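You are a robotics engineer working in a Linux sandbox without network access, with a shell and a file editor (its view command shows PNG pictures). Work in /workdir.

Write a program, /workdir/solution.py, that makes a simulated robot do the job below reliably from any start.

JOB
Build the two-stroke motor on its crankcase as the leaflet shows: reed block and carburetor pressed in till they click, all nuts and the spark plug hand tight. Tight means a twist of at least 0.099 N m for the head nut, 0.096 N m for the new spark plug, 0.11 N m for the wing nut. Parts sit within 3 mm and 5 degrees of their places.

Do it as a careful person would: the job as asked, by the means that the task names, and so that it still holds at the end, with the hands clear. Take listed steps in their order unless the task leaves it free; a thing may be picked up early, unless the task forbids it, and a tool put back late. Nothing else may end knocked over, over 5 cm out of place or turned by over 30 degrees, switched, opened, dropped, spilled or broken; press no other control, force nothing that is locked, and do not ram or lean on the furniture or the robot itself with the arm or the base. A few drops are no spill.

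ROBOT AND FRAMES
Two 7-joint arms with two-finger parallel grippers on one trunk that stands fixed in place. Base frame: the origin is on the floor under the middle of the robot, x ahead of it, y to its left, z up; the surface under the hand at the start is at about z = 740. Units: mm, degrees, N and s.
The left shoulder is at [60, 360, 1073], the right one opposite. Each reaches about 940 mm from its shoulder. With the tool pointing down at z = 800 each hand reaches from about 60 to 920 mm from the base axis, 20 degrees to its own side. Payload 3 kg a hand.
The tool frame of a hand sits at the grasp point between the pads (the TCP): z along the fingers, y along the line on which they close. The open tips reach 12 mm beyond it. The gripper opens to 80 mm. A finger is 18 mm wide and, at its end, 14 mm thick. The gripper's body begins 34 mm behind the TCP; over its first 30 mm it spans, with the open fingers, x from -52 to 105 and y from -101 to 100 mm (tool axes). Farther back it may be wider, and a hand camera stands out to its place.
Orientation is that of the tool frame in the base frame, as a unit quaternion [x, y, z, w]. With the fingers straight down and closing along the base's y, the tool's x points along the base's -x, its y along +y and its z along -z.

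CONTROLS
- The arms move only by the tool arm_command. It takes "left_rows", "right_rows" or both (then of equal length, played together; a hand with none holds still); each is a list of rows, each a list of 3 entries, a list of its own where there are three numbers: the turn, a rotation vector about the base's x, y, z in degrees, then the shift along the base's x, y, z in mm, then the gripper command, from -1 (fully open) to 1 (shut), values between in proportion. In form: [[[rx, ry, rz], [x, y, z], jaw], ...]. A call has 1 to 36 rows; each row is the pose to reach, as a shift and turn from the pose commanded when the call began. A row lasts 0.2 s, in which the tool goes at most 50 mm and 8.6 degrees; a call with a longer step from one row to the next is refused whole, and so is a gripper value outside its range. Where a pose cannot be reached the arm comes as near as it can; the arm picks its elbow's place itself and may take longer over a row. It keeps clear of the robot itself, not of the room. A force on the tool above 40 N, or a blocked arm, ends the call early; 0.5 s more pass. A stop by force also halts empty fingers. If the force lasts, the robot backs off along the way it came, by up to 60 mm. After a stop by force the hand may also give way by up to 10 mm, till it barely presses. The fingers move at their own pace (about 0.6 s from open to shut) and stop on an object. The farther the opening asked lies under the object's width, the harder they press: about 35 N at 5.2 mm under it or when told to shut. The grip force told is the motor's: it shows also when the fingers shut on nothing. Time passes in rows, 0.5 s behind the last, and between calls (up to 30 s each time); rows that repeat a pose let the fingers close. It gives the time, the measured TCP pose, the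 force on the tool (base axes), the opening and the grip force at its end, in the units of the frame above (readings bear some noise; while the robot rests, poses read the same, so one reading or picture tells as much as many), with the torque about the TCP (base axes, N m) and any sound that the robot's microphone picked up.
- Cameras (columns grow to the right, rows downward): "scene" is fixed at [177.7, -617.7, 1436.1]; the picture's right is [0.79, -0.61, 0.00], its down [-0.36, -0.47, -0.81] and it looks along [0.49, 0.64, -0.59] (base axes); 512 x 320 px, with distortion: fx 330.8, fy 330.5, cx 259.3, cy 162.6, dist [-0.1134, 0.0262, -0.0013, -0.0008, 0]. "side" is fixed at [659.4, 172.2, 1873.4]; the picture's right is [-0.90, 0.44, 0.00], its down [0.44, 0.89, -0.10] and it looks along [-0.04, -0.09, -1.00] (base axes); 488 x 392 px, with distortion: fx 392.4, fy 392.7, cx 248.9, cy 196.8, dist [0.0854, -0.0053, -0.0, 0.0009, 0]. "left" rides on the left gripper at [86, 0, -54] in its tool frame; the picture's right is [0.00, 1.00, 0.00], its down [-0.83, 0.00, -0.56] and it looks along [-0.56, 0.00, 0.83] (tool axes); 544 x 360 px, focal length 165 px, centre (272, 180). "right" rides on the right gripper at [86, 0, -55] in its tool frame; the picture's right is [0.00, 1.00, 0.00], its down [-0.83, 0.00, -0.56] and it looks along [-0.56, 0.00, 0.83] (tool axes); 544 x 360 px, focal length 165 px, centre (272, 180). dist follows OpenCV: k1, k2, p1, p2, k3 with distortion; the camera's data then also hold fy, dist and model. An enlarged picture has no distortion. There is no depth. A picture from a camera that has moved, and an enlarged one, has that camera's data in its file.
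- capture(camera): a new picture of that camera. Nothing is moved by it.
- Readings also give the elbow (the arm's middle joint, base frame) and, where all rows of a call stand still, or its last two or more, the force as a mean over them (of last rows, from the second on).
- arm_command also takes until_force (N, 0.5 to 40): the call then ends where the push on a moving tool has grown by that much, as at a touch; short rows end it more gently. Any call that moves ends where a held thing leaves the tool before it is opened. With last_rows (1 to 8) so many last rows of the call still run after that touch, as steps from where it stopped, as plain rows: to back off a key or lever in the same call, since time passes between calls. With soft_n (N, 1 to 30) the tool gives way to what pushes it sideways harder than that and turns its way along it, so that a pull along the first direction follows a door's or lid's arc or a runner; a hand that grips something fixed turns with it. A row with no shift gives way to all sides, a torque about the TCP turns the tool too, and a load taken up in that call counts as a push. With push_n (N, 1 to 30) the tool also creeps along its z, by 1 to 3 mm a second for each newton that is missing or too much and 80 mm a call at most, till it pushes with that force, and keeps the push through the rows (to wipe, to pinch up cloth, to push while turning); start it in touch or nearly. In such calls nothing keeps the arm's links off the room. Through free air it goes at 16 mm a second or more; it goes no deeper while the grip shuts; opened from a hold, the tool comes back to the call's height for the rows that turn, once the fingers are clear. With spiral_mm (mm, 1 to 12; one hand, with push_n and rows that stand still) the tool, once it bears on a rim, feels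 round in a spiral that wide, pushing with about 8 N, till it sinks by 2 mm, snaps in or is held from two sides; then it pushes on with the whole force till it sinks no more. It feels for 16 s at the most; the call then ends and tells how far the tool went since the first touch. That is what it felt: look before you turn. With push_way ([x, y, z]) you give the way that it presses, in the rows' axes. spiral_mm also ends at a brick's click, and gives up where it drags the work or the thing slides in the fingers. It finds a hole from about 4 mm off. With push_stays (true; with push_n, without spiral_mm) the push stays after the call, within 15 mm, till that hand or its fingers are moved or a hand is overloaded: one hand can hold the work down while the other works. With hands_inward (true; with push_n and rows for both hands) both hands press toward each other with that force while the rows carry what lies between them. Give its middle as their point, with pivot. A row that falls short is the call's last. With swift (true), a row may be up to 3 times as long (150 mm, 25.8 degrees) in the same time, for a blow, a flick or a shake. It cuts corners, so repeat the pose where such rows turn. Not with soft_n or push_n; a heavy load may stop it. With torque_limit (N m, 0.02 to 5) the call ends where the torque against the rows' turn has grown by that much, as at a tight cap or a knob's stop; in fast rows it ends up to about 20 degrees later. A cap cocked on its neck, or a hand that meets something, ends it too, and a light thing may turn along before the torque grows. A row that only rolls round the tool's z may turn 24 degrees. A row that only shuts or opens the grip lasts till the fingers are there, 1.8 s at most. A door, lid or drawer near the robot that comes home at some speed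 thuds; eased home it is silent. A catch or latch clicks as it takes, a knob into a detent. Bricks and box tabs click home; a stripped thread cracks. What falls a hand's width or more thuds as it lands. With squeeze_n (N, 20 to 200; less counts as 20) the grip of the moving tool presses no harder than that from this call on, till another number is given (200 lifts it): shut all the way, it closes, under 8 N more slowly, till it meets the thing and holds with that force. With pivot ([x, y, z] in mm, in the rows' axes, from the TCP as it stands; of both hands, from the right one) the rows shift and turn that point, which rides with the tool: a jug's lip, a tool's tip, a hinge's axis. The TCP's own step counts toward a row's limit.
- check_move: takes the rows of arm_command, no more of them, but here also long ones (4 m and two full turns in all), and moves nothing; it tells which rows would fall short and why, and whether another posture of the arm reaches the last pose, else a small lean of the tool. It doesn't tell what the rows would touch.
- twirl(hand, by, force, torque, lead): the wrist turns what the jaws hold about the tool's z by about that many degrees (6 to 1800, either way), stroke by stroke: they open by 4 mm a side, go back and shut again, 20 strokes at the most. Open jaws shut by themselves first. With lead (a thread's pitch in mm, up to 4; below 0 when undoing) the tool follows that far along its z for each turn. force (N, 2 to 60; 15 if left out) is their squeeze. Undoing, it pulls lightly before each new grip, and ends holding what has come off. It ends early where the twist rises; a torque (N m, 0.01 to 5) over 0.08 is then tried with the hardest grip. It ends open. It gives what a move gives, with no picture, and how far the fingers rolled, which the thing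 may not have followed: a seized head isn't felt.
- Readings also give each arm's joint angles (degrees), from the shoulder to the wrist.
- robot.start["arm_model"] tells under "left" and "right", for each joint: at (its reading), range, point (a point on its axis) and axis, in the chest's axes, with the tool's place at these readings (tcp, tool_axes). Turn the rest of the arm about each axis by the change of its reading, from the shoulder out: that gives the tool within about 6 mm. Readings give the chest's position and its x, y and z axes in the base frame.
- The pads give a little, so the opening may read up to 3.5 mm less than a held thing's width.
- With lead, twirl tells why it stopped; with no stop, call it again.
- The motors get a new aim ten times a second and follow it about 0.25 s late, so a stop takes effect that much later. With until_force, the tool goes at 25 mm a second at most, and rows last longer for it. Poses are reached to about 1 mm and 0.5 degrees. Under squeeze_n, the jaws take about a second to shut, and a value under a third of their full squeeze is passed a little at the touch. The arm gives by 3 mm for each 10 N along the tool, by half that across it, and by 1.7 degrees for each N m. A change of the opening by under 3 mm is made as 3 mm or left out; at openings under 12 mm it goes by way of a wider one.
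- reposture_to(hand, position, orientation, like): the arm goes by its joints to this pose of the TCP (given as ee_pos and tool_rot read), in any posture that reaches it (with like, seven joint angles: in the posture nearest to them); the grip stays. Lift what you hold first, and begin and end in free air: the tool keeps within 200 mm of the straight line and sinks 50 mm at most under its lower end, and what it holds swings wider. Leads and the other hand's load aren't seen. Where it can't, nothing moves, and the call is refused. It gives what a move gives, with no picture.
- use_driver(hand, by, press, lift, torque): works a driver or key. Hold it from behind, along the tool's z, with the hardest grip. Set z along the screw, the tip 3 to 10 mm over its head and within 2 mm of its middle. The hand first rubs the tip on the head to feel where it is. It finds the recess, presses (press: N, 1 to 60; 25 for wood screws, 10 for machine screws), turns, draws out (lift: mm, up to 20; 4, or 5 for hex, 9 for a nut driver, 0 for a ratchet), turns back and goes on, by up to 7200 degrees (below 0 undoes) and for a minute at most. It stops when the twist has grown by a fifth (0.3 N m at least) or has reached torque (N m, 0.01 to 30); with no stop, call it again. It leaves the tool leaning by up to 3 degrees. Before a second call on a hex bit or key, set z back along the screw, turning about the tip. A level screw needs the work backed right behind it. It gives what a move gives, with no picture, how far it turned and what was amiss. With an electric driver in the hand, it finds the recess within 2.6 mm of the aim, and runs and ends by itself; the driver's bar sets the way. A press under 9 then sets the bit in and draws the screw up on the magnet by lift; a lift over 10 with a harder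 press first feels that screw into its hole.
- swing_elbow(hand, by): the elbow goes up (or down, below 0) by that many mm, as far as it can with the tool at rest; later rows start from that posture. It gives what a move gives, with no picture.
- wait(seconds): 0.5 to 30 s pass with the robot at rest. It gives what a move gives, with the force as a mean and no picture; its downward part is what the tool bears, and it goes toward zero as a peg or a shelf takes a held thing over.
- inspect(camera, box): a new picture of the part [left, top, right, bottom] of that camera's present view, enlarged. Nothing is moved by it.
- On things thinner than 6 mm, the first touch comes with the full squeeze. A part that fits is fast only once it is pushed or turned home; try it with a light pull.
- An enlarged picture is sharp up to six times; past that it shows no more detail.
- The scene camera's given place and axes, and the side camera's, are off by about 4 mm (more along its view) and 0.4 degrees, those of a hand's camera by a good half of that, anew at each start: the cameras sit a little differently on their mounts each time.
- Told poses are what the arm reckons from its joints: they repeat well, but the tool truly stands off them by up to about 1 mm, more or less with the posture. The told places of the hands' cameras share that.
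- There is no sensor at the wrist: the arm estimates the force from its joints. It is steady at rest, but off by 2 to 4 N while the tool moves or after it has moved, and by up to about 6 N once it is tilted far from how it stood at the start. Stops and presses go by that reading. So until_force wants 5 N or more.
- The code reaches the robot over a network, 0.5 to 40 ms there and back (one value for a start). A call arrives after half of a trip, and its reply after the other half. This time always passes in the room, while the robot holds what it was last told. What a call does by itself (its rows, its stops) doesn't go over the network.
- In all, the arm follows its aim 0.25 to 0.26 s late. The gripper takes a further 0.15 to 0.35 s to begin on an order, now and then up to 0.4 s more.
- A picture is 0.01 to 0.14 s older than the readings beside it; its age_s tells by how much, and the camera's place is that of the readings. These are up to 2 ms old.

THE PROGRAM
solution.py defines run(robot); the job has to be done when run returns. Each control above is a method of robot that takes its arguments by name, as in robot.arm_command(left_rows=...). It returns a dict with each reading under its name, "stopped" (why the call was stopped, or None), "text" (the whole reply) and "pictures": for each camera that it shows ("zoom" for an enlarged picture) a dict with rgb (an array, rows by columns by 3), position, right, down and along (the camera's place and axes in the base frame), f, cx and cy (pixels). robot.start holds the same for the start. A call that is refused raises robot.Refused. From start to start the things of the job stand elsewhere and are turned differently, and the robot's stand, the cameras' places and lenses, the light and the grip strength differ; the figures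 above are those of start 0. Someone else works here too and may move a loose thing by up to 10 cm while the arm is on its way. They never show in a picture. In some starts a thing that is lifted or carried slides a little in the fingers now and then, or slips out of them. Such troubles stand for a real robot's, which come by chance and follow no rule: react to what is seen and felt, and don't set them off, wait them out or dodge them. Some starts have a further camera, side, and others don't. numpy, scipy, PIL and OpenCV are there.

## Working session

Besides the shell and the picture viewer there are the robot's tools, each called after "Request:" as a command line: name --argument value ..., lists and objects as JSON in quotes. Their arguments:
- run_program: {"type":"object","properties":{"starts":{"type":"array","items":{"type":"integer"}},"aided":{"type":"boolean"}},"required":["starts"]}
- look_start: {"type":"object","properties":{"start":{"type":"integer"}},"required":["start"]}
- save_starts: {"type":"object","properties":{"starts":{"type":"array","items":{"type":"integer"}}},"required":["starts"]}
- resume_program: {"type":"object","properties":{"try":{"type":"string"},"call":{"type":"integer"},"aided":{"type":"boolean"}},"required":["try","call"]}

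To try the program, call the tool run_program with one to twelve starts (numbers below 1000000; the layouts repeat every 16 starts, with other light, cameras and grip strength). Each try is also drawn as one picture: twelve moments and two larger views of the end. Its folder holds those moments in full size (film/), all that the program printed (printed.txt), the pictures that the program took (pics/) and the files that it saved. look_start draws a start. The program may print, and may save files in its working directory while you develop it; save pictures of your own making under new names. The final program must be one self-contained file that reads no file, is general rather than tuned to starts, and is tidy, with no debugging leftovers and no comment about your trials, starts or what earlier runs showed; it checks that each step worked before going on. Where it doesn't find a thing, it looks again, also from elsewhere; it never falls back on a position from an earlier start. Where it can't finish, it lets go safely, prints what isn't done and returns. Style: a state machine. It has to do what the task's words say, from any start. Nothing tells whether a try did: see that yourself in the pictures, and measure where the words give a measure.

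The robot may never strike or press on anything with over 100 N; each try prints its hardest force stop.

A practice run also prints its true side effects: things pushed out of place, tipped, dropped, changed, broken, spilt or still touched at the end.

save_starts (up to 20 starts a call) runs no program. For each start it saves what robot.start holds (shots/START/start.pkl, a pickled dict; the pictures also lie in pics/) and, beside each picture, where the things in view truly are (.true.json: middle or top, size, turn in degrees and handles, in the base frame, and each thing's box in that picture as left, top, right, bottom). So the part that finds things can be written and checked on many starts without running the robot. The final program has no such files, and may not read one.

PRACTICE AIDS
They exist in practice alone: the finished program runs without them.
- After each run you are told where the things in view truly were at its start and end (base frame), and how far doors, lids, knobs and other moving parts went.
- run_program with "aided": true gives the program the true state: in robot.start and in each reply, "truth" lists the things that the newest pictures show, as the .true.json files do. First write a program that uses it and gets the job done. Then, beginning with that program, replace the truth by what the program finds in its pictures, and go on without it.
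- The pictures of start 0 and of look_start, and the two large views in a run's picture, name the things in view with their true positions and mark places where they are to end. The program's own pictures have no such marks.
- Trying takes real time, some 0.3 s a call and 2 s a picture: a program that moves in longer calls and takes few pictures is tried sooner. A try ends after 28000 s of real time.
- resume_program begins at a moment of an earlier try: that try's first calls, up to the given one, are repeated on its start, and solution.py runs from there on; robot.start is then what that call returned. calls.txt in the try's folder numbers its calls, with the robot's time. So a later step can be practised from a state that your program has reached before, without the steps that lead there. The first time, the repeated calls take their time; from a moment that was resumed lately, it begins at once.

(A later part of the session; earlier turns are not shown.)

```bash
cd /workdir; cat dev/p1_geo.py dev/p2_view.py
```

```text
import contextlib
import functools
import itertools
import math
import re
from dataclasses import dataclass

import cv2
import numpy as np
from scipy.spatial.transform import Rotation

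UP = np.array([0.0, 0.0, 1.0])


# ---------------------------------------------------------------- frames

def frame(shift=(0, 0, 0), yaw=0.0, pitch=0.0, roll=0.0):
    """A 4 x 4 pose from a place and turns (degrees) about z, then the new y, then the new x."""
    pose = np.eye(4)
    pose[:3, :3] = Rotation.from_euler("ZYX", [yaw, pitch, roll], degrees=True).as_matrix()
    pose[:3, 3] = shift
    return pose


def inverse(pose):
    out = np.eye(4)
    out[:3, :3] = pose[:3, :3].T
    out[:3, 3] = -pose[:3, :3].T @ pose[:3, 3]
    return out


def apply(pose, points):
    return np.asarray(points, float) @ pose[:3, :3].T + pose[:3, 3]


def shifted(pose, by):
    out = pose.copy()
    out[:3, 3] += by
    return out


def nudged(pose, step):
    """The pose shifted by step[:3] and turned in place by the rotation vector step[3:] (radians)."""
    out = shifted(pose, step[:3])
    out[:3, :3] = Rotation.from_rotvec(step[3:]).as_matrix() @ pose[:3, :3]
    return out


def turn_between(start, end):
    """The rotation vector (degrees, outer axes) that turns one pose into the other."""
    return Rotation.from_matrix(end[:3, :3] @ start[:3, :3].T).as_rotvec(degrees=True)


def yaw_of(pose):
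    return math.degrees(math.atan2(pose[1, 0], pose[0, 0]))


def tilt_of(pose):
    return math.degrees(math.acos(min(1.0, max(-1.0, pose[2, 2]))))


def wrapped(angle, period=360.0):
    return (angle + period / 2) % period - period / 2


def norm(vector):
    return float(np.linalg.norm(vector))


def unit(vectors):
    return vectors / np.maximum(np.linalg.norm(vectors, axis=-1, keepdims=True), 1e-9)


# ---------------------------------------------------------------- shapes

class Solid:
    """An upright prism whose outline is a rectangle with round corners; a disc is all corner."""

    def __init__(self, half_x, half_y, corner, low, high, at=(0, 0), pose=None):
        self.half = np.array([half_x, half_y, (high - low) / 2], float)
        self.corner = corner
        self.pose = frame((at[0], at[1], (low + high) / 2))
        if pose is not None:
            self.pose = pose @ self.pose

    def placed(self, pose, grown=0.0):
        x, y, z = self.half + grown
        return Solid(x, y, self.corner + grown, -z, z, pose=pose @ self.pose)

    def distance(self, points):
        """Signed distance of points from the surface."""
        local = np.abs(apply(inverse(self.pose), points)) - self.half
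        flat = local[..., :2] + self.corner
        across = np.linalg.norm(np.maximum(flat, 0), axis=-1) + np.minimum(flat.max(-1), 0) - self.corner
        both = np.stack([across, local[..., 2]], -1)
        return np.linalg.norm(np.maximum(both, 0), axis=-1) + np.minimum(both.max(-1), 0)

    def points(self, spacing):
        """Points all over the surface."""
        marks = [np.linspace(-half, half, math.ceil(2 * half / spacing) + 1) for half in self.half]
        faces = [np.meshgrid(*marks[:axis], marks[axis][[0, -1]], *marks[axis + 1:]) for axis in range(3)]
        local = np.vstack([np.stack(face, -1).reshape(-1, 3) for face in faces])
        core = np.clip(local[:, :2], self.corner - self.half[:2], self.half[:2] - self.corner)
        beyond = local[:, :2] - core
        local[:, :2] = core + unit(beyond) * np.minimum(np.linalg.norm(beyond, axis=1, keepdims=True), self.corner)
        return apply(self.pose, local)

    def hides(self, points, eye):
        """Which of the points lie behind this solid as seen from the eye."""
        to_local = inverse(self.pose)
        start = apply(to_local, points)
        way = apply(to_local, eye) - start
        way[np.abs(way) < 1e-9] = 1e-9
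        ends = np.stack([(-self.half - start) / way, (self.half - start) / way])
        enter, leave = np.maximum(ends.min(0).max(1), 0), np.minimum(ends.max(0).min(1), 1)
        hidden = np.zeros(len(start), bool)
        crossing = np.flatnonzero(enter < leave)
        if len(crossing):
            steps = enter[crossing, None] + (leave - enter)[crossing, None] * np.linspace(0.03, 0.97, 9)
            inside = start[crossing, None] + steps[..., None] * way[crossing, None]
            hidden[crossing] = self.distance(apply(self.pose, inside)).min(1) < -0.25
        return hidden


def disc(radius, low, high, at=(0, 0)):
    return Solid(radius, radius, radius, low, high, at)


def edge_rows(points, tangents, radius=0.0):
    """Edge samples as rows: place, tangent, the side it is seen from (zero for all) and a rod's signed radius."""
    count = len(points)
    return np.column_stack([points, unit(tangents), np.zeros((count, 3)), np.full(count, radius)])


def ring(radius, z, at=(0, 0), count=24):
    angles = np.linspace(0, 2 * np.pi, count, endpoint=False)
    cos, sin = np.cos(angles), np.sin(angles)
    return edge_rows(np.column_stack([at[0] + radius * cos, at[1] + radius * sin, np.full(count, z)]),
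                     np.column_stack([-sin, cos, 0 * cos]))


def line(start, end, count, radius=0.0):
    start, end = np.array(start, float), np.array(end, float)
    steps = (np.arange(count)[:, None] + 0.5) / count
    return edge_rows(start + steps * (end - start), np.tile(end - start, (count, 1)), radius)


def rod(radius, low, high, at=(0, 0), count=6):
    return np.vstack([line((*at, low), (*at, high), count, side * radius) for side in (-1, 1)])


def polygon(corners, z, trim, count):
    corners = np.column_stack([corners, np.full(len(corners), z)])
    return np.vstack([line(a + trim * unit(b - a), b - trim * unit(b - a), count)
                      for a, b in zip(corners, np.roll(corners, -1, axis=0))])


def rectangle(half_x, half_y, corner, z, at=(0, 0), count=12):
    return polygon(np.array([(1, 1), (-1, 1), (-1, -1), (1, -1)]) * (half_x, half_y) + at, z, corner, count)


def round_corners(half_x, half_y, corner, z, count=4):
    arcs = moved_edges(ring(corner, z, count=4 * count), frame(yaw=45 / count))
    arcs[:, :2] += np.sign(arcs[:, :2]) * (half_x - corner, half_y - corner)
    return arcs


def hexagon_corners(flats):
    angles = np.radians(30 + 60 * np.arange(6))
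    return np.column_stack([np.cos(angles), np.sin(angles)]) * flats / math.sqrt(3)


def hexagon(flats, z, count=5):
    return polygon(hexagon_corners(flats), z, 0.06 * flats, count)


def near(edges, side=1):
    """Of a level outline, only the half that lies toward the eye."""
    out = edges.copy()
    out[:, 6:9] = side * np.cross(edges[:, 3:6], UP)
    return out


def far(edges):
    return near(edges, -1)


def moved_edges(edges, pose):
    turn = pose[:3, :3].T
    return np.column_stack([apply(pose, edges[:, :3]), edges[:, 3:6] @ turn, edges[:, 6:9] @ turn, edges[:, 9]])


# ---------------------------------------------------------------- pictures

class View:
    """A hand camera's picture, its corrected pose and the edge fields that shapes are matched against."""

    def __init__(self, picture, correction, offset=0.0):
        axes = np.column_stack([picture["right"], picture["down"], picture["along"]])
        self.told = np.eye(4)
        self.told[:3, :3] = Rotation.from_matrix(axes).as_matrix()
        self.told[:3, 3] = np.asarray(picture["position"]) - offset
        self.pose = self.told @ correction
        self.focal = float(picture["f"])
        self.centre = np.array([picture["cx"], picture["cy"]], float) - 0.5
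        self.rgb = np.asarray(picture["rgb"], np.float32)[..., :3]
        self.size = np.array(self.rgb.shape[1::-1])
        self.blockers = []
        mix = np.array([[0.3, 0.5, 0.2], [1.2, -1.2, 0.0], [0.6, 0.6, -1.2]], np.float32)
        self.tones = cv2.GaussianBlur(np.log(self.rgb + 25) @ mix.T, (0, 0), 0.8)
        self.tones[..., 1:] = cv2.GaussianBlur(self.tones[..., 1:], (0, 0), 0.8)
        self.grain = float(np.median(np.linalg.norm(self.tones[:, 2:] - self.tones[:, :-2], axis=-1))) / 2 + 0.001
        self.fields = {}

    @property
    def eye(self):
        return self.pose[:3, 3]

    def project(self, points):
        local = apply(inverse(self.pose), points)
        return self.centre + self.focal * local[..., :2] / np.maximum(local[..., 2:], 1.0)

    def frames(self, points, border=4):
        pixels = self.project(points)
        return np.all((pixels > border) & (pixels < self.size - 1 - border), axis=-1)

    def unhidden(self, points, solids=()):
        seen = np.ones(len(points), bool)
        for solid in itertools.chain(solids, self.blockers):
            if seen.any():
                seen[seen] = ~solid.hides(points[seen], self.eye)
        return seen

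    def facing(self, edges):
        return edges[np.sum(edges[:, 6:9] * (self.eye - edges[:, :3]), axis=1) >= 0]

    def seen(self, shape, pose, framed=True):
        """The shape's edge samples that this view can show, and their share of those that face it."""
        edges = self.facing(moved_edges(shape.edges, pose))
        points = self.outline(edges)[0]
        keep = self.frames(points) if framed else np.ones(len(points), bool)
        keep[keep] = self.unhidden(points[keep], shape.placed(pose))
        return edges[keep], keep.mean()

    def outline(self, edges):
        """Where edge samples lie as seen from here: places, pixels and the edges' normals in the picture."""
        points, tangents, radius = edges[:, :3], edges[:, 3:6], edges[:, 9:]
        side = np.cross(tangents, points - self.eye)
        share = np.minimum(np.abs(radius) / np.maximum(np.linalg.norm(side, axis=1, keepdims=True), 1e-6), 0.9)
        toward = unit(np.cross(tangents, side))
        points = points + radius * np.sqrt(1 - share ** 2) * unit(side) + np.abs(radius) * share * toward
        pixels = self.project(points)
        along = unit(self.project(points + 0.1 * tangents) - pixels)
        return points, pixels, np.column_stack([-along[:, 1], along[:, 0]])

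    def field(self, blur):
        """Per pixel, how clearly an edge runs there and which way, as a complex number of the doubled angle."""
        if blur not in self.fields:
            self.fields[blur] = edge_field(self.tones, blur)
        return self.fields[blur]

    def colour(self, points):
        return sample(self.rgb, self.project(points)[None])[0]

    def nearest_edges(self, pixels, normals, reach):
        """For each sample the offset along its normal to the likeliest edge, and that edge's weight."""
        steps = np.arange(-2 * reach - 1.5, 2 * reach + 1.6, 0.5)
        along = np.column_stack([normals[:, 1], -normals[:, 0]])
        spots = pixels[:, None] + steps[None, :, None] * normals[:, None]
        profile = sum(sample(self.tones, spots + side * along[:, None]) for side in (-2, -1, 0, 1, 2)) / 5
        slope = np.linalg.norm(profile[:, 2:] - profile[:, :-2], axis=-1)
        before, middle, after = slope[:, :-2], slope[:, 1:-1], slope[:, 2:]
        peaks = np.where((middle >= before) & (middle > after), middle, 0)
        best = np.argmax(np.sqrt(peaks) * np.exp(-0.5 * (steps[2:-2] / reach) ** 2), axis=1)
        a, b, c, peak = (values[np.arange(len(best)), best] for values in (before, middle, after, peaks))
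        offset = steps[2:-2][best] + 0.25 * np.clip((a - c) / np.minimum(a - 2 * b + c, -1e-9), -2, 2)
        return offset, peak ** 2 / (peak ** 2 + (2.5 * self.grain + 0.004) ** 2)


def sample(image, pixels):
    pixels = np.clip(pixels, -1e4, 1e4).astype(np.float32)
    return cv2.remap(image, pixels[..., 0], pixels[..., 1], cv2.INTER_LINEAR, borderMode=cv2.BORDER_REPLICATE)


def edge_field(tones, blur):
    smooth = cv2.GaussianBlur(tones, (0, 0), 0.6 * blur)
    dx = cv2.Sobel(smooth, cv2.CV_32F, 1, 0, scale=0.125)
    dy = cv2.Sobel(smooth, cv2.CV_32F, 0, 1, scale=0.125)
    parts = np.stack([(dx * dx - dy * dy).sum(-1), (2 * dx * dy).sum(-1), (dx * dx + dy * dy).sum(-1)], -1)
    parts = cv2.GaussianBlur(parts, (0, 0), 0.6 * blur)
    floor = 6 * float(np.percentile(parts[..., 2], 35)) + (0.012 / blur) ** 2
    around = cv2.GaussianBlur(parts[..., 2], (0, 0), 2.5 * blur)
    return parts[..., :2] / (parts[..., 2:] + 0.35 * around[..., None] + floor)


def doubled(normals):
    return np.stack([normals[..., 0] ** 2 - normals[..., 1] ** 2, 2 * normals[..., 0] * normals[..., 1]], -1)


# ---------------------------------------------------------------- matching shapes to pictures

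def match(view, shape, pose, shifts, blur):
    """How well the picture bears out the shape's edges at the pose moved by each of the shifts (up to 1)."""
    edges, share = view.seen(shape, pose, framed=False)
    scores = np.zeros(len(shifts))
    if len(edges) < 8:
        return scores
    points, _, normals = view.outline(edges)
    local = apply(inverse(view.pose), points).astype(np.float32)
    moves = (shifts @ view.pose[:3, :3]).astype(np.float32)
    wanted, field = doubled(normals).astype(np.float32), view.field(blur)

    def total(chosen, samples):
        x, y, z = (moves[chosen, None, axis] + local[None, samples, axis] for axis in range(3))
        scale = np.float32(view.focal) / np.maximum(z, 1)
        found = cv2.remap(field, x * scale + np.float32(view.centre[0]), y * scale + np.float32(view.centre[1]),
                          cv2.INTER_LINEAR)
        return found.reshape(len(found), -1) @ wanted[samples].ravel()

    chosen = np.arange(len(shifts))
    if len(shifts) > 400:
        chosen = np.argsort(-total(chosen, slice(0, None, max(1, len(edges) // 22))))[:200]
    scores[chosen] = total(chosen, slice(None)) / len(edges)
    return scores * min(1.0, share / shape.usual_share)


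def blur_for(view, place, step):
    pixels = step * view.focal / max(apply(inverse(view.pose), place)[2], 30.0)
    return min((1.2, 1.7, 2.4, 3.4, 4.8, 6.8), key=lambda blur: abs(math.log(blur / (0.7 * pixels))))


def grid(step, *spans):
    """Shifts at a spacing of `step` within the spans (low, high) along x, y and z."""
    marks = [np.arange(math.ceil(low / step), math.floor(high / step) + 1) * step for low, high in spans]
    return np.stack(np.meshgrid(*marks), -1).reshape(-1, 3).astype(float)


def square(step, half):
    return grid(step, (-half, half), (-half, half), (0, 0))


def turned(pose, yaw):
    return nudged(pose, np.array([0, 0, 0, 0, 0, math.radians(yaw)]))


def yaw_steps(shape, step, span=360.0):
    count = math.ceil(min(span, shape.period) / math.degrees(1.3 * step / shape.radius))
    return (np.arange(count) - count // 2) * min(span, shape.period) / count if shape.period else [0.0]


def peaks(view, shape, pose, half, step, span=360.0, count=1):
    """The best matching poses within a square about the pose, as (score, pose)."""
    shifts, yaws = square(step, half), yaw_steps(shape, step, span)
    blur = blur_for(view, pose[:3, 3], step)
    scores = np.array([match(view, shape, turned(pose, yaw), shifts, blur) for yaw in yaws])
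    best, found = scores.max(0), []
    for _ in range(count):
        index = int(np.argmax(best))
        found.append((best[index], shifted(turned(pose, yaws[np.argmax(scores[:, index])]), shifts[index])))
        best = np.where(np.linalg.norm(shifts - shifts[index], axis=1) < max(0.5 * shape.radius, 6), -1, best)
    return found


def edge_equations(view, shape, pose, reach):
    """Linear equations that tie small changes of the shape's pose and of the camera's to the edges found."""
    edges, _ = view.seen(shape, pose)
    if len(edges) < 6:
        return np.zeros((0, 12)), np.zeros(0), np.zeros(0)
    points, pixels, normals = view.outline(edges)
    offsets, weights = view.nearest_edges(pixels, normals, reach)
    local = apply(inverse(view.pose), points)
    by_local = np.column_stack([normals, -np.sum(normals * local[:, :2], axis=1) / local[:, 2]])
    by_local *= view.focal / local[:, 2:]
    by_outer = by_local @ view.pose[:3, :3].T
    rows = np.hstack([by_outer, np.cross(points - pose[:3, 3], by_outer), -by_local, -np.cross(local, by_local)])
    return rows, offsets, weights


def solve_robustly(rows, offsets, weights, stiffness, slack, scale):
    """Least squares that plays stray edges down, with springs that pull the unknowns toward `slack`."""
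    step = np.zeros(len(slack))
    for _ in range(6):
        trust = weights / (1 + ((offsets - rows @ step) / scale) ** 2)
        weighted = rows.T * trust
        step = np.linalg.solve(weighted @ rows + np.diag(stiffness), weighted @ offsets + stiffness * slack)
    return step


def springs(spread):
    return 1 / np.r_[spread[:3], np.radians(spread[3:])] ** 2


def pose_error(pose, goal):
    return np.r_[goal[:3, 3] - pose[:3, 3], np.radians(turn_between(pose, goal))]


def fit(views, shape, pose, spread, reaches=(5, 4, 3, 2, 1.5), expected=None, axes=np.eye(4)):
    """The pose at which the shape's edges lie on the pictures'; spread tells how far each of the six
    coordinates (mm, degrees, along the given axes) may stray from the expected pose."""
    expected = pose if expected is None else expected
    basis = np.kron(np.eye(2), axes[:3, :3])
    for reach in reaches:
        rows, offsets, weights = map(np.concatenate, zip(*(edge_equations(view, shape, pose, reach) for view in views)))
        slack = pose_error(pose, expected) @ basis
        step = solve_robustly(rows[:, :6] @ basis, offsets, weights, springs(spread), slack, max(reach / 2.5, 0.6))
        pose = nudged(pose, basis @ step)
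    return pose


def clarity(view, shape, pose):
    """How well one view bears out a fitted pose, up to 1; None where it shows too little of the shape."""
    edges, share = view.seen(shape, pose)
    if share < 0.6 * shape.usual_share or len(edges) < 12:
        return None
    _, pixels, normals = view.outline(edges)
    return float(np.mean(np.sum(sample(view.field(1.2), pixels[None])[0] * doubled(normals), axis=1)))


def track(view, shape, poses, shifts, step, spread, axes):
    """The shape's pose near the first of the poses, searched for at each of them moved by each of the shifts
    (along the axes), and how clearly the view shows it there."""
    shape, shifts = shape.as_shown(view, poses[0]), shifts @ axes[:3, :3].T
    blur = blur_for(view, poses[0][:3, 3], step)
    scores = np.array([match(view, shape, pose, shifts, blur) - 0.003 * norm(turn_between(poses[0], pose)) for pose in poses])
    scores -= 0.004 * np.linalg.norm(shifts, axis=1)
    starts = [shifted(poses[index], shifts[np.argmax(scores[index])]) for index in np.argsort(-scores.max(1))[:3]]
    found = [fit([view], shape, pose, spread, (2.5 * blur, 1.5 * blur, 4, 3, 2), poses[0], axes) for pose in starts + poses[:1]]
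    return max(((pose, clarity(view, shape, pose) or 0.0) for pose in found),
               key=lambda seen: seen[1] - 0.006 * norm((seen[0] - poses[0])[:3, 3]))


def calibrate(views, shape, pose):
    """The camera's offset on its mount and the shape's pose that make views from all round agree."""
    correction, strays = np.eye(4), np.zeros((len(views), 3))
    stiffness = np.r_[springs(np.array([50, 50, 50, 0.05, 0.05, 20])), 4 * springs(np.array([2.5] * 3 + [0.25] * 3)),
                      np.full(strays.size, 4 / 0.15 ** 2)]
    for reach in (10, 8, 6, 4, 3, 2, 1.5, 1.5):
        blocks = []
        for index, view in enumerate(views):
            rows, offsets, weights = edge_equations(view, shape, pose, reach)
            own = np.zeros((len(rows), strays.size))
            own[:, 3 * index:3 * index + 3] = -rows[:, :3]
            blocks.append((np.hstack([rows, own]), offsets, weights))
        slack = np.r_[np.zeros(3), np.cross(pose[:3, 2], UP), pose_error(correction, np.eye(4)), -strays.ravel()]
        step = solve_robustly(*map(np.concatenate, zip(*blocks)), stiffness, slack, max(reach / 2.5, 0.6))
        pose, correction = nudged(pose, step[:6]), correction @ nudged(np.eye(4), step[6:12])
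        strays += step[12:].reshape(-1, 3)
        for view, stray in zip(views, strays):
            view.pose = shifted(view.told @ correction, stray)
    return correction, pose
```

```bash
cd /workdir; cat dev/p3_shapes.py dev/p3b_parts.py dev/p4_hand.py
```

```text
# ---------------------------------------------------------------- the things on the bench

class Shape:
    """A thing's edges and solids about its own origin, which lies on its axis in the face it sits on."""

    def __init__(self, edges, solids, period, step, usual_share=0.7):
        self.edges, self.solids = np.vstack(edges), solids
        self.period, self.step, self.usual_share = period, step, usual_share
        self.radius = float(np.linalg.norm(self.edges[:, :2], axis=1).max())

    def as_shown(self, view, pose):
        """This shape, taken to show no more of itself than it does at this pose."""
        return Shape([self.edges], self.solids, self.period, self.step, max(0.05, view.seen(self, pose)[1]))

    def placed(self, pose, grown=0.0):
        return [solid.placed(pose, grown) for solid in self.solids]

    def hull(self):
        return np.vstack([solid.points(12) for solid in self.solids])


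STUDS = [(x, y) for x in (-27.0, 27.0) for y in (-20.0, 20.0)]
STUD_TOP = 92.0
BENCH_HEIGHT = 740.0
DECK_HEIGHT = 80.0
PORT = (102.0, 0.0)
RACK_HEIGHT = 26.0


def through_hole(radius, height, at=(0, 0), count=14):
    return np.vstack([near(ring(radius, height, at, count)), far(ring(radius, 0, at, count))])


def wing_edges():
    angles = np.radians(np.linspace(-30, 130, 6))
    cos, sin, flat = np.cos(angles), np.sin(angles), np.zeros(6)
    rim = edge_rows(np.column_stack([6.73 * cos, flat, 4.89 * sin]), np.column_stack([-6.73 * sin, flat, 4.89 * cos]))
    return np.vstack([moved_edges(rim, frame(yaw=yaw) @ frame((10.4, face, 11.75), pitch=-63))
                      for yaw in (0, 180) for face in (-1.12, 1.12)])


def upright_corners(flats, low, high, count=4):
    return np.vstack([line((*corner, low), (*corner, high), count) for corner in hexagon_corners(flats)])


def leaflet_shape():
    lean = frame((0, 0, 4), roll=-30)
    corners = apply(lean, [(-210, 0, 0), (210, 0, 0), (210, 0, 300), (-210, 0, 300)])
    return Shape([line(a, b, count) for a, b, count in zip(corners, np.roll(corners, -1, 0), (40, 20, 10, 20))],
                 [Solid(211, 4, 0, -3, 300, (0, 4), lean)], 360, 5.0, 0.5)


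CRANKCASE = Shape(
    [rectangle(88, 33, 14, 0, (42, 0), 16), rectangle(14.3, 11.3, 1, 0, PORT, 7), rectangle(115, 62, 3, -76, (40, 0), 16),
     far(ring(15.5, 33.3)), *(rod(2.68, 4, 76, stud, 9) for stud in STUDS), *(rod(2.95, 80, 90, stud, 4) for stud in STUDS),
     *(far(ring(2.1, STUD_TOP, stud, 8)) for stud in STUDS)],
    [Solid(88, 33, 13, -76, 0, (42, 0)), Solid(115, 62, 0, -80, -76, (40, 0)), disc(17.7, 0, 31),
     Solid(32, 12, 0, -70, -8, (0, 45)), Solid(32, 15, 0, -70, -8, (0, -48)),
     *(disc(2.65, 0, STUD_TOP, stud) for stud in STUDS)], 360, 4.0, 0.6)
LEAFLET = leaflet_shape()
BOARD = Shape(
    [far(rectangle(120, 70, 3, 9.5, count=16)), near(rectangle(120, 70, 3, 0, count=16)),
     *(line((-104, y, 18), (104, y, 18), 12) for y in (-47.6, -40.4))],
    [Solid(120, 70, 0, 0, 10), Solid(105, 3.7, 0, 10, 18, (0, -44)), *(Solid(30, 21, 0, 10, 20, (x, 28.5)) for x in (-60, 60))],
    360, 4.0)
RACK = Shape(
    [rectangle(105, 30, 3, 25.5, count=14), near(rectangle(105, 30, 3, 0, count=14))],
    [Solid(105, 30, 0, 0, RACK_HEIGHT)], 180, 4.0)
GASKET = Shape(
    [far(rectangle(39, 29, 7, 1.5)), near(rectangle(39, 29, 7, 0)), through_hole(18.1, 1.5, count=36),
     *(through_hole(3.33, 1.5, stud, 12) for stud in STUDS)],
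    [Solid(39, 29, 6, 0.7, 0.8)], 180, 2.5)
CYLINDER = Shape(
    [rectangle(39, 29, 7, 52), ring(18, 52, count=30), *(ring(3.1, 52, stud, 10) for stud in STUDS),
     near(rectangle(39, 28.7, 7, 0, count=8)), line((-52, -20, 32), (-52, 20, 32), 8), line((-55, -20, 32), (-55, 20, 32), 8)],
    [Solid(39, 29, 6, 0, 52), Solid(8, 20, 0, 8, 32, (-47, 0))], 360, 2.5)
EXHAUST = Shape(
    [*(line((x, -20, 32), (x, 20, 32), 10) for x in (-52, -55)), *(line((-40, y, 29), (-51, y, 29), 8) for y in (-13, 13)),
     *(line((-53.5, y, 9), (-53.5, y, 31), 6) for y in (-20, 20))],
    CYLINDER.solids[:1], 360, 2.0, 1.0)
HEAD = Shape(
    [*(ring(3.15, 24, stud, 12) for stud in STUDS), *(far(ring(7.5, 24, stud, 18)) for stud in STUDS),
     ring(5.1, 27, count=16), far(ring(10.3, 26)), near(rectangle(39, 29, 7, 0, count=8))],
    [Solid(39, 29, 6, 0, 24), disc(10, 24, 27)], 180, 1.6)
WASHER = Shape(
    [far(ring(7.12, 3.72)), near(ring(7.12, 0.25)), near(ring(3.96, 4, count=16)), far(ring(3.2, 3.26, count=16))],
    [disc(7.0, 0, 3.7)], 0, 1.1)
NUT = Shape(
    [hexagon(13, 12), ring(3.2, 12, count=18), near(hexagon(13, 0, 2)), upright_corners(13, 1, 11, 2)],
    [disc(6.9, 0, 12)], 60, 1.1)
PLUG = Shape(
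    [hexagon(16, 22.3, 4), near(hexagon(14.5, 23.1, 3)), near(hexagon(16, 13, 3)), rod(7.75, 1, 11, count=4),
     near(ring(7.7, 0, count=18)), near(ring(5.5, 23.1, count=14)), rod(5.45, 24, 34, count=4), rod(5.1, 37, 45, count=3),
     near(ring(5.25, 45, count=14)), near(ring(4, 48.1, count=12)), rod(2.9, 49, 54.5, count=3), ring(2.95, 55.2, count=14),
     ring(2.16, 56, count=12)],
    [disc(5, -10, 0), disc(7.7, 0, 13), disc(8.1, 13, 22.3), disc(5.2, 22.3, 45), disc(2.8, 45, 55.2)], 60, 1.5)
FLANGE = Shape(
    [side(outline(20.9, 17.9, 5.4, z, count=count)) for side, z in ((far, 8.2), (near, 0.7))
     for outline, count in ((rectangle, 8), (round_corners, 5))],
    [Solid(14, 11, 0, -20, 0), Solid(20.7, 17.7, 5.4, 0, 8.2), disc(14.8, 9, 19.5)], 180, 1.8)
REED = Shape(
    [FLANGE.edges, ring(14.8, 21, count=30), ring(11.5, 21), far(ring(10.2, 19.5)), near(ring(15.5, 16.3)), near(ring(15.5, 11))],
    FLANGE.solids, 180, 1.8)
CARBURETOR = Shape(
    [rod(2.27, 46, 70, count=6), rod(2.4, 74, 83, count=3), ring(14, 42, count=28), ring(10, 42), ring(4.8, 42, count=12),
     rod(14, 2, 40), near(ring(14, 0)), ring(14.8, 29.7, (26, 0), 28), near(ring(14.8, 22.8, (26, 0))),
     near(ring(13.7, 6.9, (26, 0)))],
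    [disc(10, -10, 0), disc(14, 0, 42), disc(2.3, 42, 85), disc(14.8, 22.8, 29.7, (26, 0)), disc(13.7, 6, 23, (26, 0)),
     Solid(5, 2.5, 0, 23.5, 28.5, (45, 0)), Solid(3.5, 5, 0, 12, 35, (-17.5, 0))], 360, 2.0)
DISH = Shape(
    [far(ring(28, 10.7, count=48)), near(ring(27.9, 0, count=48)), near(ring(25, 10.7, count=24))],
    [disc(27.9, 0, 10.7)], 0, 2.0)
FILTER = Shape(
    [far(ring(23.5, 27.3, count=44)), ring(12.9, 27.3, count=28), near(ring(23.45, 0.3, count=44))],
    [disc(23.4, 0, 27.3)], 0, 2.0)
COVER = Shape(
    [far(ring(27.9, 8.8, count=48)), near(ring(27.9, 0, count=48)), near(ring(3.5, 9.7, count=14)), far(ring(2.9, 9.1, count=14))],
    [disc(27.9, 0, 9.2)], 0, 2.0)
WING_NUT = Shape(
    [far(ring(6.0, 8.9, count=30)), near(ring(5.8, 9, count=24)), near(ring(6.1, 0, count=14)),
     near(ring(3.4, 9, count=28)), far(ring(2.9, 8.5, count=28)), wing_edges()],
    [disc(5.7, 0, 8.2), *(Solid(4.5, 1.1, 0, 7, 15.5, (side * 10, 0)) for side in (-1, 1))], 180, 1.1, 0.6)


# ---------------------------------------------------------------- the parts and the leaflet's steps

@dataclass(frozen=True)
class Grip:
    """How the fingers may take a part: across what width, with their ends how high over the part's origin, from which
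    sides, leaning how far about the closing line (pitch) and across it (rock), and where along the part's x."""
    width: float
    tips: tuple
    angles: tuple
    pitch: int = 0
    rock: int = 0
    places: tuple = (0,)
    room: float = 8.0
    squeeze: float = 200.0
    give: float = 4.0
    held_shape: Shape = None

    @property
    def open_gap(self):
        return self.width + 2 * self.room


@dataclass(frozen=True)
class Tint:
    """Limits of a top face's colour: log of red over green, and of green over blue."""
    radius: float
    height: float
    red: tuple = (-0.25, 0.28)
    yellow: tuple = (-0.25, 0.28)


@dataclass(frozen=True, eq=False)
class Kind:
    """A kind of part. It lies `rest` above the bench, meets its guide `entry` above its seat and may be let go
    between the two heights of `release` above it."""
    name: str
    shape: Shape
    rest: float
    tint: Tint
    grips: tuple
    entry: float
    release: tuple
    finish: str = "drop"
    clear: float = 0.5

    @property
    def racked(self):
        return self.rest == RACK_HEIGHT


@dataclass(eq=False)
class Thing:
    kind: Kind
    pose: np.ndarray

    @property
    def solids(self):
        return self.kind.shape.placed(self.pose)


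BY_SIDES, BY_ENDS = (0, 180), (90, 270)
BY_FLATS = tuple(range(30, 390, 60))
ALL_ROUND = tuple(range(0, 360, 15))
GASKET_GRIPS = (Grip(58, (-7.5,), BY_SIDES, pitch=25, places=(0, -10, 10), squeeze=20),)

BASE_GASKET = Kind("base gasket", GASKET, 20, Tint(23, 1.5, (-1.5, -0.15), (-0.2, 0.8)), GASKET_GRIPS, STUD_TOP, (8, 66))
BARREL = Kind("cylinder", CYLINDER, 0, Tint(23, 52),
              (Grip(58, (29, 35, 41), BY_SIDES, pitch=30, rock=8, places=(0, -10, 10)),
               Grip(23.4, (33, 39), BY_ENDS, pitch=25, places=(27.3,), room=3)), 90.5, (0, 24))
HEAD_GASKET = Kind("head gasket", GASKET, 20, Tint(23, 1.5, (0.1, 1.0), (0.1, 1.0)), GASKET_GRIPS, 38.5, (9, 18))
CYLINDER_HEAD = Kind("cylinder head", HEAD, 0, Tint(7.5, 27),
                     (Grip(58, (4, 9, 13), BY_SIDES, pitch=30, rock=8),), 37, (0, 6), clear=0.45)
HEAD_WASHER = Kind("washer", WASHER, 18, Tint(5.3, 4, (-0.2, 0.6), (0.25, 1.4)),
                   (Grip(14.2, (-6.3,), ALL_ROUND, room=6),), 13, (7.3, 9.5))
HEAD_NUT = Kind("head nut", NUT, 0, Tint(5, 12), (Grip(13, (2,), BY_FLATS, room=6),), 9, (0, 0), "screw")
SPARK_PLUG = Kind("spark plug", PLUG, RACK_HEIGHT, Tint(1, 55),
                  (Grip(10.9, (26.5,), ALL_ROUND, pitch=50),), 10, (0, 0), "screw", 0.45)
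REED_BLOCK = Kind("reed block", REED, RACK_HEIGHT, Tint(12.8, 21),
                  (Grip(30.8, (10.5,), ALL_ROUND, pitch=50, room=6, squeeze=20, give=16, held_shape=FLANGE),), 20, (0, 0), "press")
CARB = Kind("carburetor", CARBURETOR, RACK_HEIGHT, Tint(12, 42),
            (Grip(4.6, (44,), ALL_ROUND, pitch=50),), 10, (0, 0), "press", 0.45)
FILTER_DISH = Kind("filter dish", DISH, 0, Tint(19, 3), (Grip(56, (2,), ALL_ROUND, pitch=30),), 43, (0, 0))
PLEATED_FILTER = Kind("pleated filter", FILTER, 0, Tint(18, 27.3, (0.3, 1.5), (0.2, 1.2)),
                      (Grip(47, (12,), ALL_ROUND, pitch=25, squeeze=20),), 40, (0, 0))
FILTER_COVER = Kind("filter cover", COVER, 0, Tint(18, 9.7, (0.3, 1.8), (-0.3, 0.3)),
                    (Grip(56, (2,), ALL_ROUND, pitch=25),), 12, (0, 0))
WING = Kind("wing nut", WING_NUT, 0, Tint(4.7, 9), (Grip(31, (5,), BY_ENDS, room=6),), 9, (7, 7), "spin", 0.38)

CROSSWISE = [STUDS[index] for index in (3, 0, 1, 2)]

# Each step: the part, and its seat in the crankcase's frame.
STEPS = [
    (BASE_GASKET, (0, 0, 0)),
    (BARREL, (0, 0, 1.5)),
    (HEAD_GASKET, (0, 0, 53.5)),
    (CYLINDER_HEAD, (0, 0, 55)),
    *((HEAD_WASHER, (*stud, 79)) for stud in CROSSWISE),
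    *((HEAD_NUT, (*stud, 83)) for stud in CROSSWISE),
    (SPARK_PLUG, (0, 0, 83)),
    (REED_BLOCK, (*PORT, 0)),
    (CARB, (*PORT, 21)),
    (FILTER_DISH, (*PORT, 63)),
    (PLEATED_FILTER, (*PORT, 66)),
    (FILTER_COVER, (*PORT, 88)),
    (WING, (*PORT, 97)),
]


# ---------------------------------------------------------------- the arms

FULL_GAP = 80.0
TIP = 12.0
WRIST_BACK, WRIST_ASIDE = 207.0, 88.0
UPPER_ARM, FOREARM, FOREARM_KINK = 326.6, 392.8, math.radians(12.1)
ROW_SHIFT, ROW_TURN, ROWS_PER_CALL = 45.0, 8.0, 36
MAX_ZOOM = 6.0

GRIPPER_BODY = [Solid(20, 102, 8, -95, -34), Solid(16, 16, 0, -83, -44, (-36, 0)), Solid(14, 14, 0, -78, -48, (93, 0)),
                Solid(30, 8, 0, -80, -52, (50, 0)), disc(46, -250, -90)]
FOREARM_BODY = [disc(54, -52, 130).placed(frame(roll=-90)), Solid(42, 42, 30, -230, 0, (0, 82))]


def finger_solids(gap):
    return [solid for side in (-1, 1) for solid in (Solid(9, 7, 0, -8, TIP, (0, side * (gap / 2 + 7))),
                                                    Solid(10.5, 13, 0, -34, -8, (0, side * (gap / 2 + 13))))]


def between(start, end, share):
    return nudged(start, share * pose_error(start, end))


class Hand:
    """One arm with its gripper and camera."""

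    def __init__(self, robot, side, sounds):
        self.robot, self.side, self.sign, self.sounds = robot, side, 1 if side == "left" else -1, sounds
        self.reading = robot.start
        model = robot.start["arm_model"][side]
        chest = np.array(robot.start["chest axes"], float)
        self.shoulder = np.array(robot.start["chest position"], float) + np.array(model["point"][0]) @ chest
        self.roll_range = model["range"][-1]
        self.correction, self.offset = np.eye(4), np.zeros(3)
        self.first_view = View(robot.start["pictures"][side], self.correction)
        self.mount = inverse(self.pose) @ self.first_view.told
        self.asked_gap, self.aim, self.calibrated = FULL_GAP, self.pose, False
        self.rest = self.leaning(self.shoulder + (330, -self.sign * 30, 40), 0, 0)

    @property
    def pose(self):
        pose = frame(self.reading[self.side + "_ee_pos"])
        pose[:3, :3] = Rotation.from_quat(self.reading[self.side + "_tool_rot"]).as_matrix()
        return pose

    @property
    def gap(self):
        return float(self.reading[self.side + "_finger_gap"])

    # What the arm can reach

    def inward(self, place, axis):
        """The direction across the tool's axis in which the wrist joint lies."""
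        way = self.shoulder - place
        return unit(way - (way @ axis) * axis)

    def wrist(self, pose):
        return pose[:3, 3] - WRIST_BACK * pose[:3, 2] + WRIST_ASIDE * self.inward(pose[:3, 3], pose[:3, 2])

    def spare_reach(self, pose):
        return UPPER_ARM + FOREARM - norm(self.wrist(pose) - self.shoulder)

    def within_reach(self, pose, spare):
        """The pose, drawn in toward the shoulder where it is too far."""
        while self.spare_reach(pose) < spare and norm((pose[:3, 3] - self.shoulder)[:2]) > 300:
            pose = shifted(pose, 3 * self.inward(pose[:3, 3], UP))
        return pose

    def forearm(self, pose):
        """The forearm's frame at the wrist with the elbow up (z along it, y toward its side cover), and the wrist's bend."""
        out = frame(self.wrist(pose))
        way, axis = out[:3, 3] - self.shoulder, pose[:3, 2]
        dip = math.acos(min(1.0, (FOREARM ** 2 + way @ way - UPPER_ARM ** 2) / (2 * FOREARM * norm(way)))) + FOREARM_KINK
        across = unit(np.cross(UP, way))
        along = math.cos(dip) * unit(way) + math.sin(dip) * np.cross(across, unit(way))
        hinge = np.cross(along, axis)
        cover = -self.sign * unit(hinge)
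        out[:3, :3] = np.column_stack([np.cross(cover, along), cover, along])
        return out, math.degrees(math.atan2(hinge @ across, along @ axis))

    def roll(self, pose):
        """The angle that the last joint takes at this pose."""
        inward = self.inward(pose[:3, 3], pose[:3, 2])
        angle = self.sign * math.degrees(math.atan2(inward @ pose[:3, 1], inward @ pose[:3, 0]))
        middle = sum(self.roll_range) / 2
        return middle + wrapped(angle - middle)

    def spare_roll(self, pose):
        roll = self.roll(pose)
        return min(roll - self.roll_range[0], self.roll_range[1] - roll)

    def posed(self, place, axis, roll):
        axis = unit(np.asarray(axis, float))
        inward, pose = self.inward(place, axis), frame(place)
        pose[:3, :3] = np.column_stack([inward, np.cross(axis, inward), axis])
        return pose @ frame(yaw=-self.sign * roll)

    def leaning(self, place, lean, roll):
        """The tool at this place with its fingers leaning away from the shoulder by so many degrees."""
        place = np.asarray(place, float)
        return self.posed(place, -UP - math.tan(math.radians(lean)) * self.inward(place, UP), roll)

    def route(self, start, end, count):
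        """Poses from start to end along which the last joint stays within its range."""
        shares = np.arange(1, count + 1) / count
        first, last = self.roll(start), self.roll(end)
        if abs(last - first) < 45:
            return [between(start, end, share) for share in shares]
        blends = [(1 - share) * start + share * end for share in shares]
        return [self.posed(blend[:3, 3], blend[:3, 2], first + share * (last - first)) for blend, share in zip(blends, shares)]

    # Moving

    def call(self, control, **arguments):
        reply = getattr(self.robot, control)(**arguments)
        self.sounds += re.findall("snap|pop", "".join(re.findall("heard:.*", reply["text"])))
        return reply

    def send(self, control, **arguments):
        try:
            self.reading = self.call(control, **arguments)
        except self.robot.Refused as refusal:
            return f"the robot refused: {refusal}"
        self.aim = self.pose
        return self.reading["stopped"]

    def command(self, steps, **options):
        """Plays steps, each a shift and a turn from the present aim; tells why the call stopped, if it did."""
        jaw = float(np.clip(1 - 2 * self.asked_gap / FULL_GAP, -1, 1))
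        rows = [[np.degrees(step[3:]).tolist(), step[:3].tolist(), jaw] for step in steps]
        aim = nudged(self.aim, steps[-1])
        stop = self.send("arm_command", **{self.side + "_rows": rows}, **options)
        if not stop and norm((aim - self.pose)[:3, 3]) < 2.5 and norm(turn_between(aim, self.pose)) < 1.5:
            self.aim = between(aim, self.pose, 0.25)
        return stop or ("the arm fell short" if norm((aim - self.pose)[:3, 3]) > 12 or norm(turn_between(aim, self.pose)) > 6 else None)

    def move(self, *goals, pace=ROW_SHIFT, **options):
        """Goes through the poses at so many mm a row; tells why it stopped short, if it did."""
        poses, start = [], self.aim
        for goal in goals:
            turn = max(norm(turn_between(start, goal)), abs(self.roll(goal) - self.roll(start)))
            count = max(1, math.ceil(norm(goal[:3, 3] - start[:3, 3]) / pace), math.ceil(turn / ROW_TURN))
            while True:
                leg = self.route(start, goal, count)
                if all(norm(turn_between(a, b)) <= ROW_TURN for a, b in zip([start] + leg, leg)):
                    break
                count += 1
            poses, start = poses + leg, goal
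        while poses:
            steps = [pose_error(self.aim, pose) for pose in poses[:ROWS_PER_CALL]]
            steps = list(itertools.takewhile(lambda step: norm(step[3:]) < 3.0, steps))
            stop = self.command(steps, **options)
            if stop:
                return stop
            poses = poses[len(steps):]
        return None

    def settle(self, goal, within):
        """Goes to the goal until it is hit closely: the joints move in small steps, so each go lands elsewhere."""
        for go in range(16):
            self.move(turned(goal, 0.7 * (-1) ** go))
            if go * within > 0.5 and norm((self.pose - goal)[:2, 3]) < within + 0.015 * go:
                return

    def twirl(self, by, force=15, **options):
        return self.send("twirl", hand=self.side, by=by, force=force, **options)

    def push_down(self, force):
        """Presses straight down until the force is reached. The aim leans inward, as the arm gives outward under load."""
        way = 0.08 * self.inward(self.pose[:3, 3], UP) - UP
        return self.move(shifted(self.aim, (8 + 0.6 * force) * way), pace=0.75, until_force=force)

    def set_gap(self, gap, **options):
        self.asked_gap = gap
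        return self.command([np.zeros(6)], **options)

    # Looking

    def settle_mount(self, poses, views):
        """Parts the camera's told place into its mount on the tool and an offset that is the same at all poses."""
        rows = np.vstack([np.hstack([pose[:3, :3], np.eye(3)[:, :2]]) for pose in poses])
        apart = np.concatenate([(view.told - pose)[:3, 3] for pose, view in zip(poses, views)])
        self.mount[:3, 3], self.offset[:2] = np.split(np.linalg.lstsq(rows, apart, rcond=None)[0], [3])
        turns = Rotation.from_matrix([pose[:3, :3].T @ view.told[:3, :3] for pose, view in zip(poses, views)])
        self.mount[:3, :3] = turns.mean().as_matrix()
        for view in views:
            view.told = view.pose = shifted(view.told, -self.offset)
        self.calibrated = True

    def look(self, points, zoom=None):
        """An enlarged picture of the points. At a given zoom it is pieced together from as many as that takes."""
        base = self.first_view
        local = apply(inverse(self.pose @ self.mount @ self.correction), points)
        pixels = np.clip(base.centre + 0.5 + base.focal * local[:, :2] / np.maximum(local[:, 2:], 20), 0, base.size)
        low, high = pixels.min(0), pixels.max(0)
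        zoom = zoom or float(np.clip(np.min(base.size / np.maximum(high - low, 1)), 1.1, MAX_ZOOM))
        tile = base.size / zoom
        counts = np.clip(np.ceil((high - low) / tile - 0.15), 1, int(zoom)).astype(int)
        corner = np.clip((low + high - counts * tile) / 2, 0, base.size - counts * tile)
        boxes = [[corner + tile * (column, row) for column in range(counts[0])] for row in range(counts[1])]
        tiles = [[self.call("inspect", camera=self.side, box=np.r_[box, box + tile].tolist())["pictures"]["zoom"]
                  for box in row] for row in boxes]
        view = View({**tiles[0][0], "rgb": np.vstack([np.hstack([one["rgb"] for one in row]) for row in tiles])},
                    self.correction, self.offset)
        view.tool = view.told @ inverse(self.mount)
        view.blockers = [solid.placed(view.tool) for solid in finger_solids(self.gap) + GRIPPER_BODY[:1]]
        return view
```

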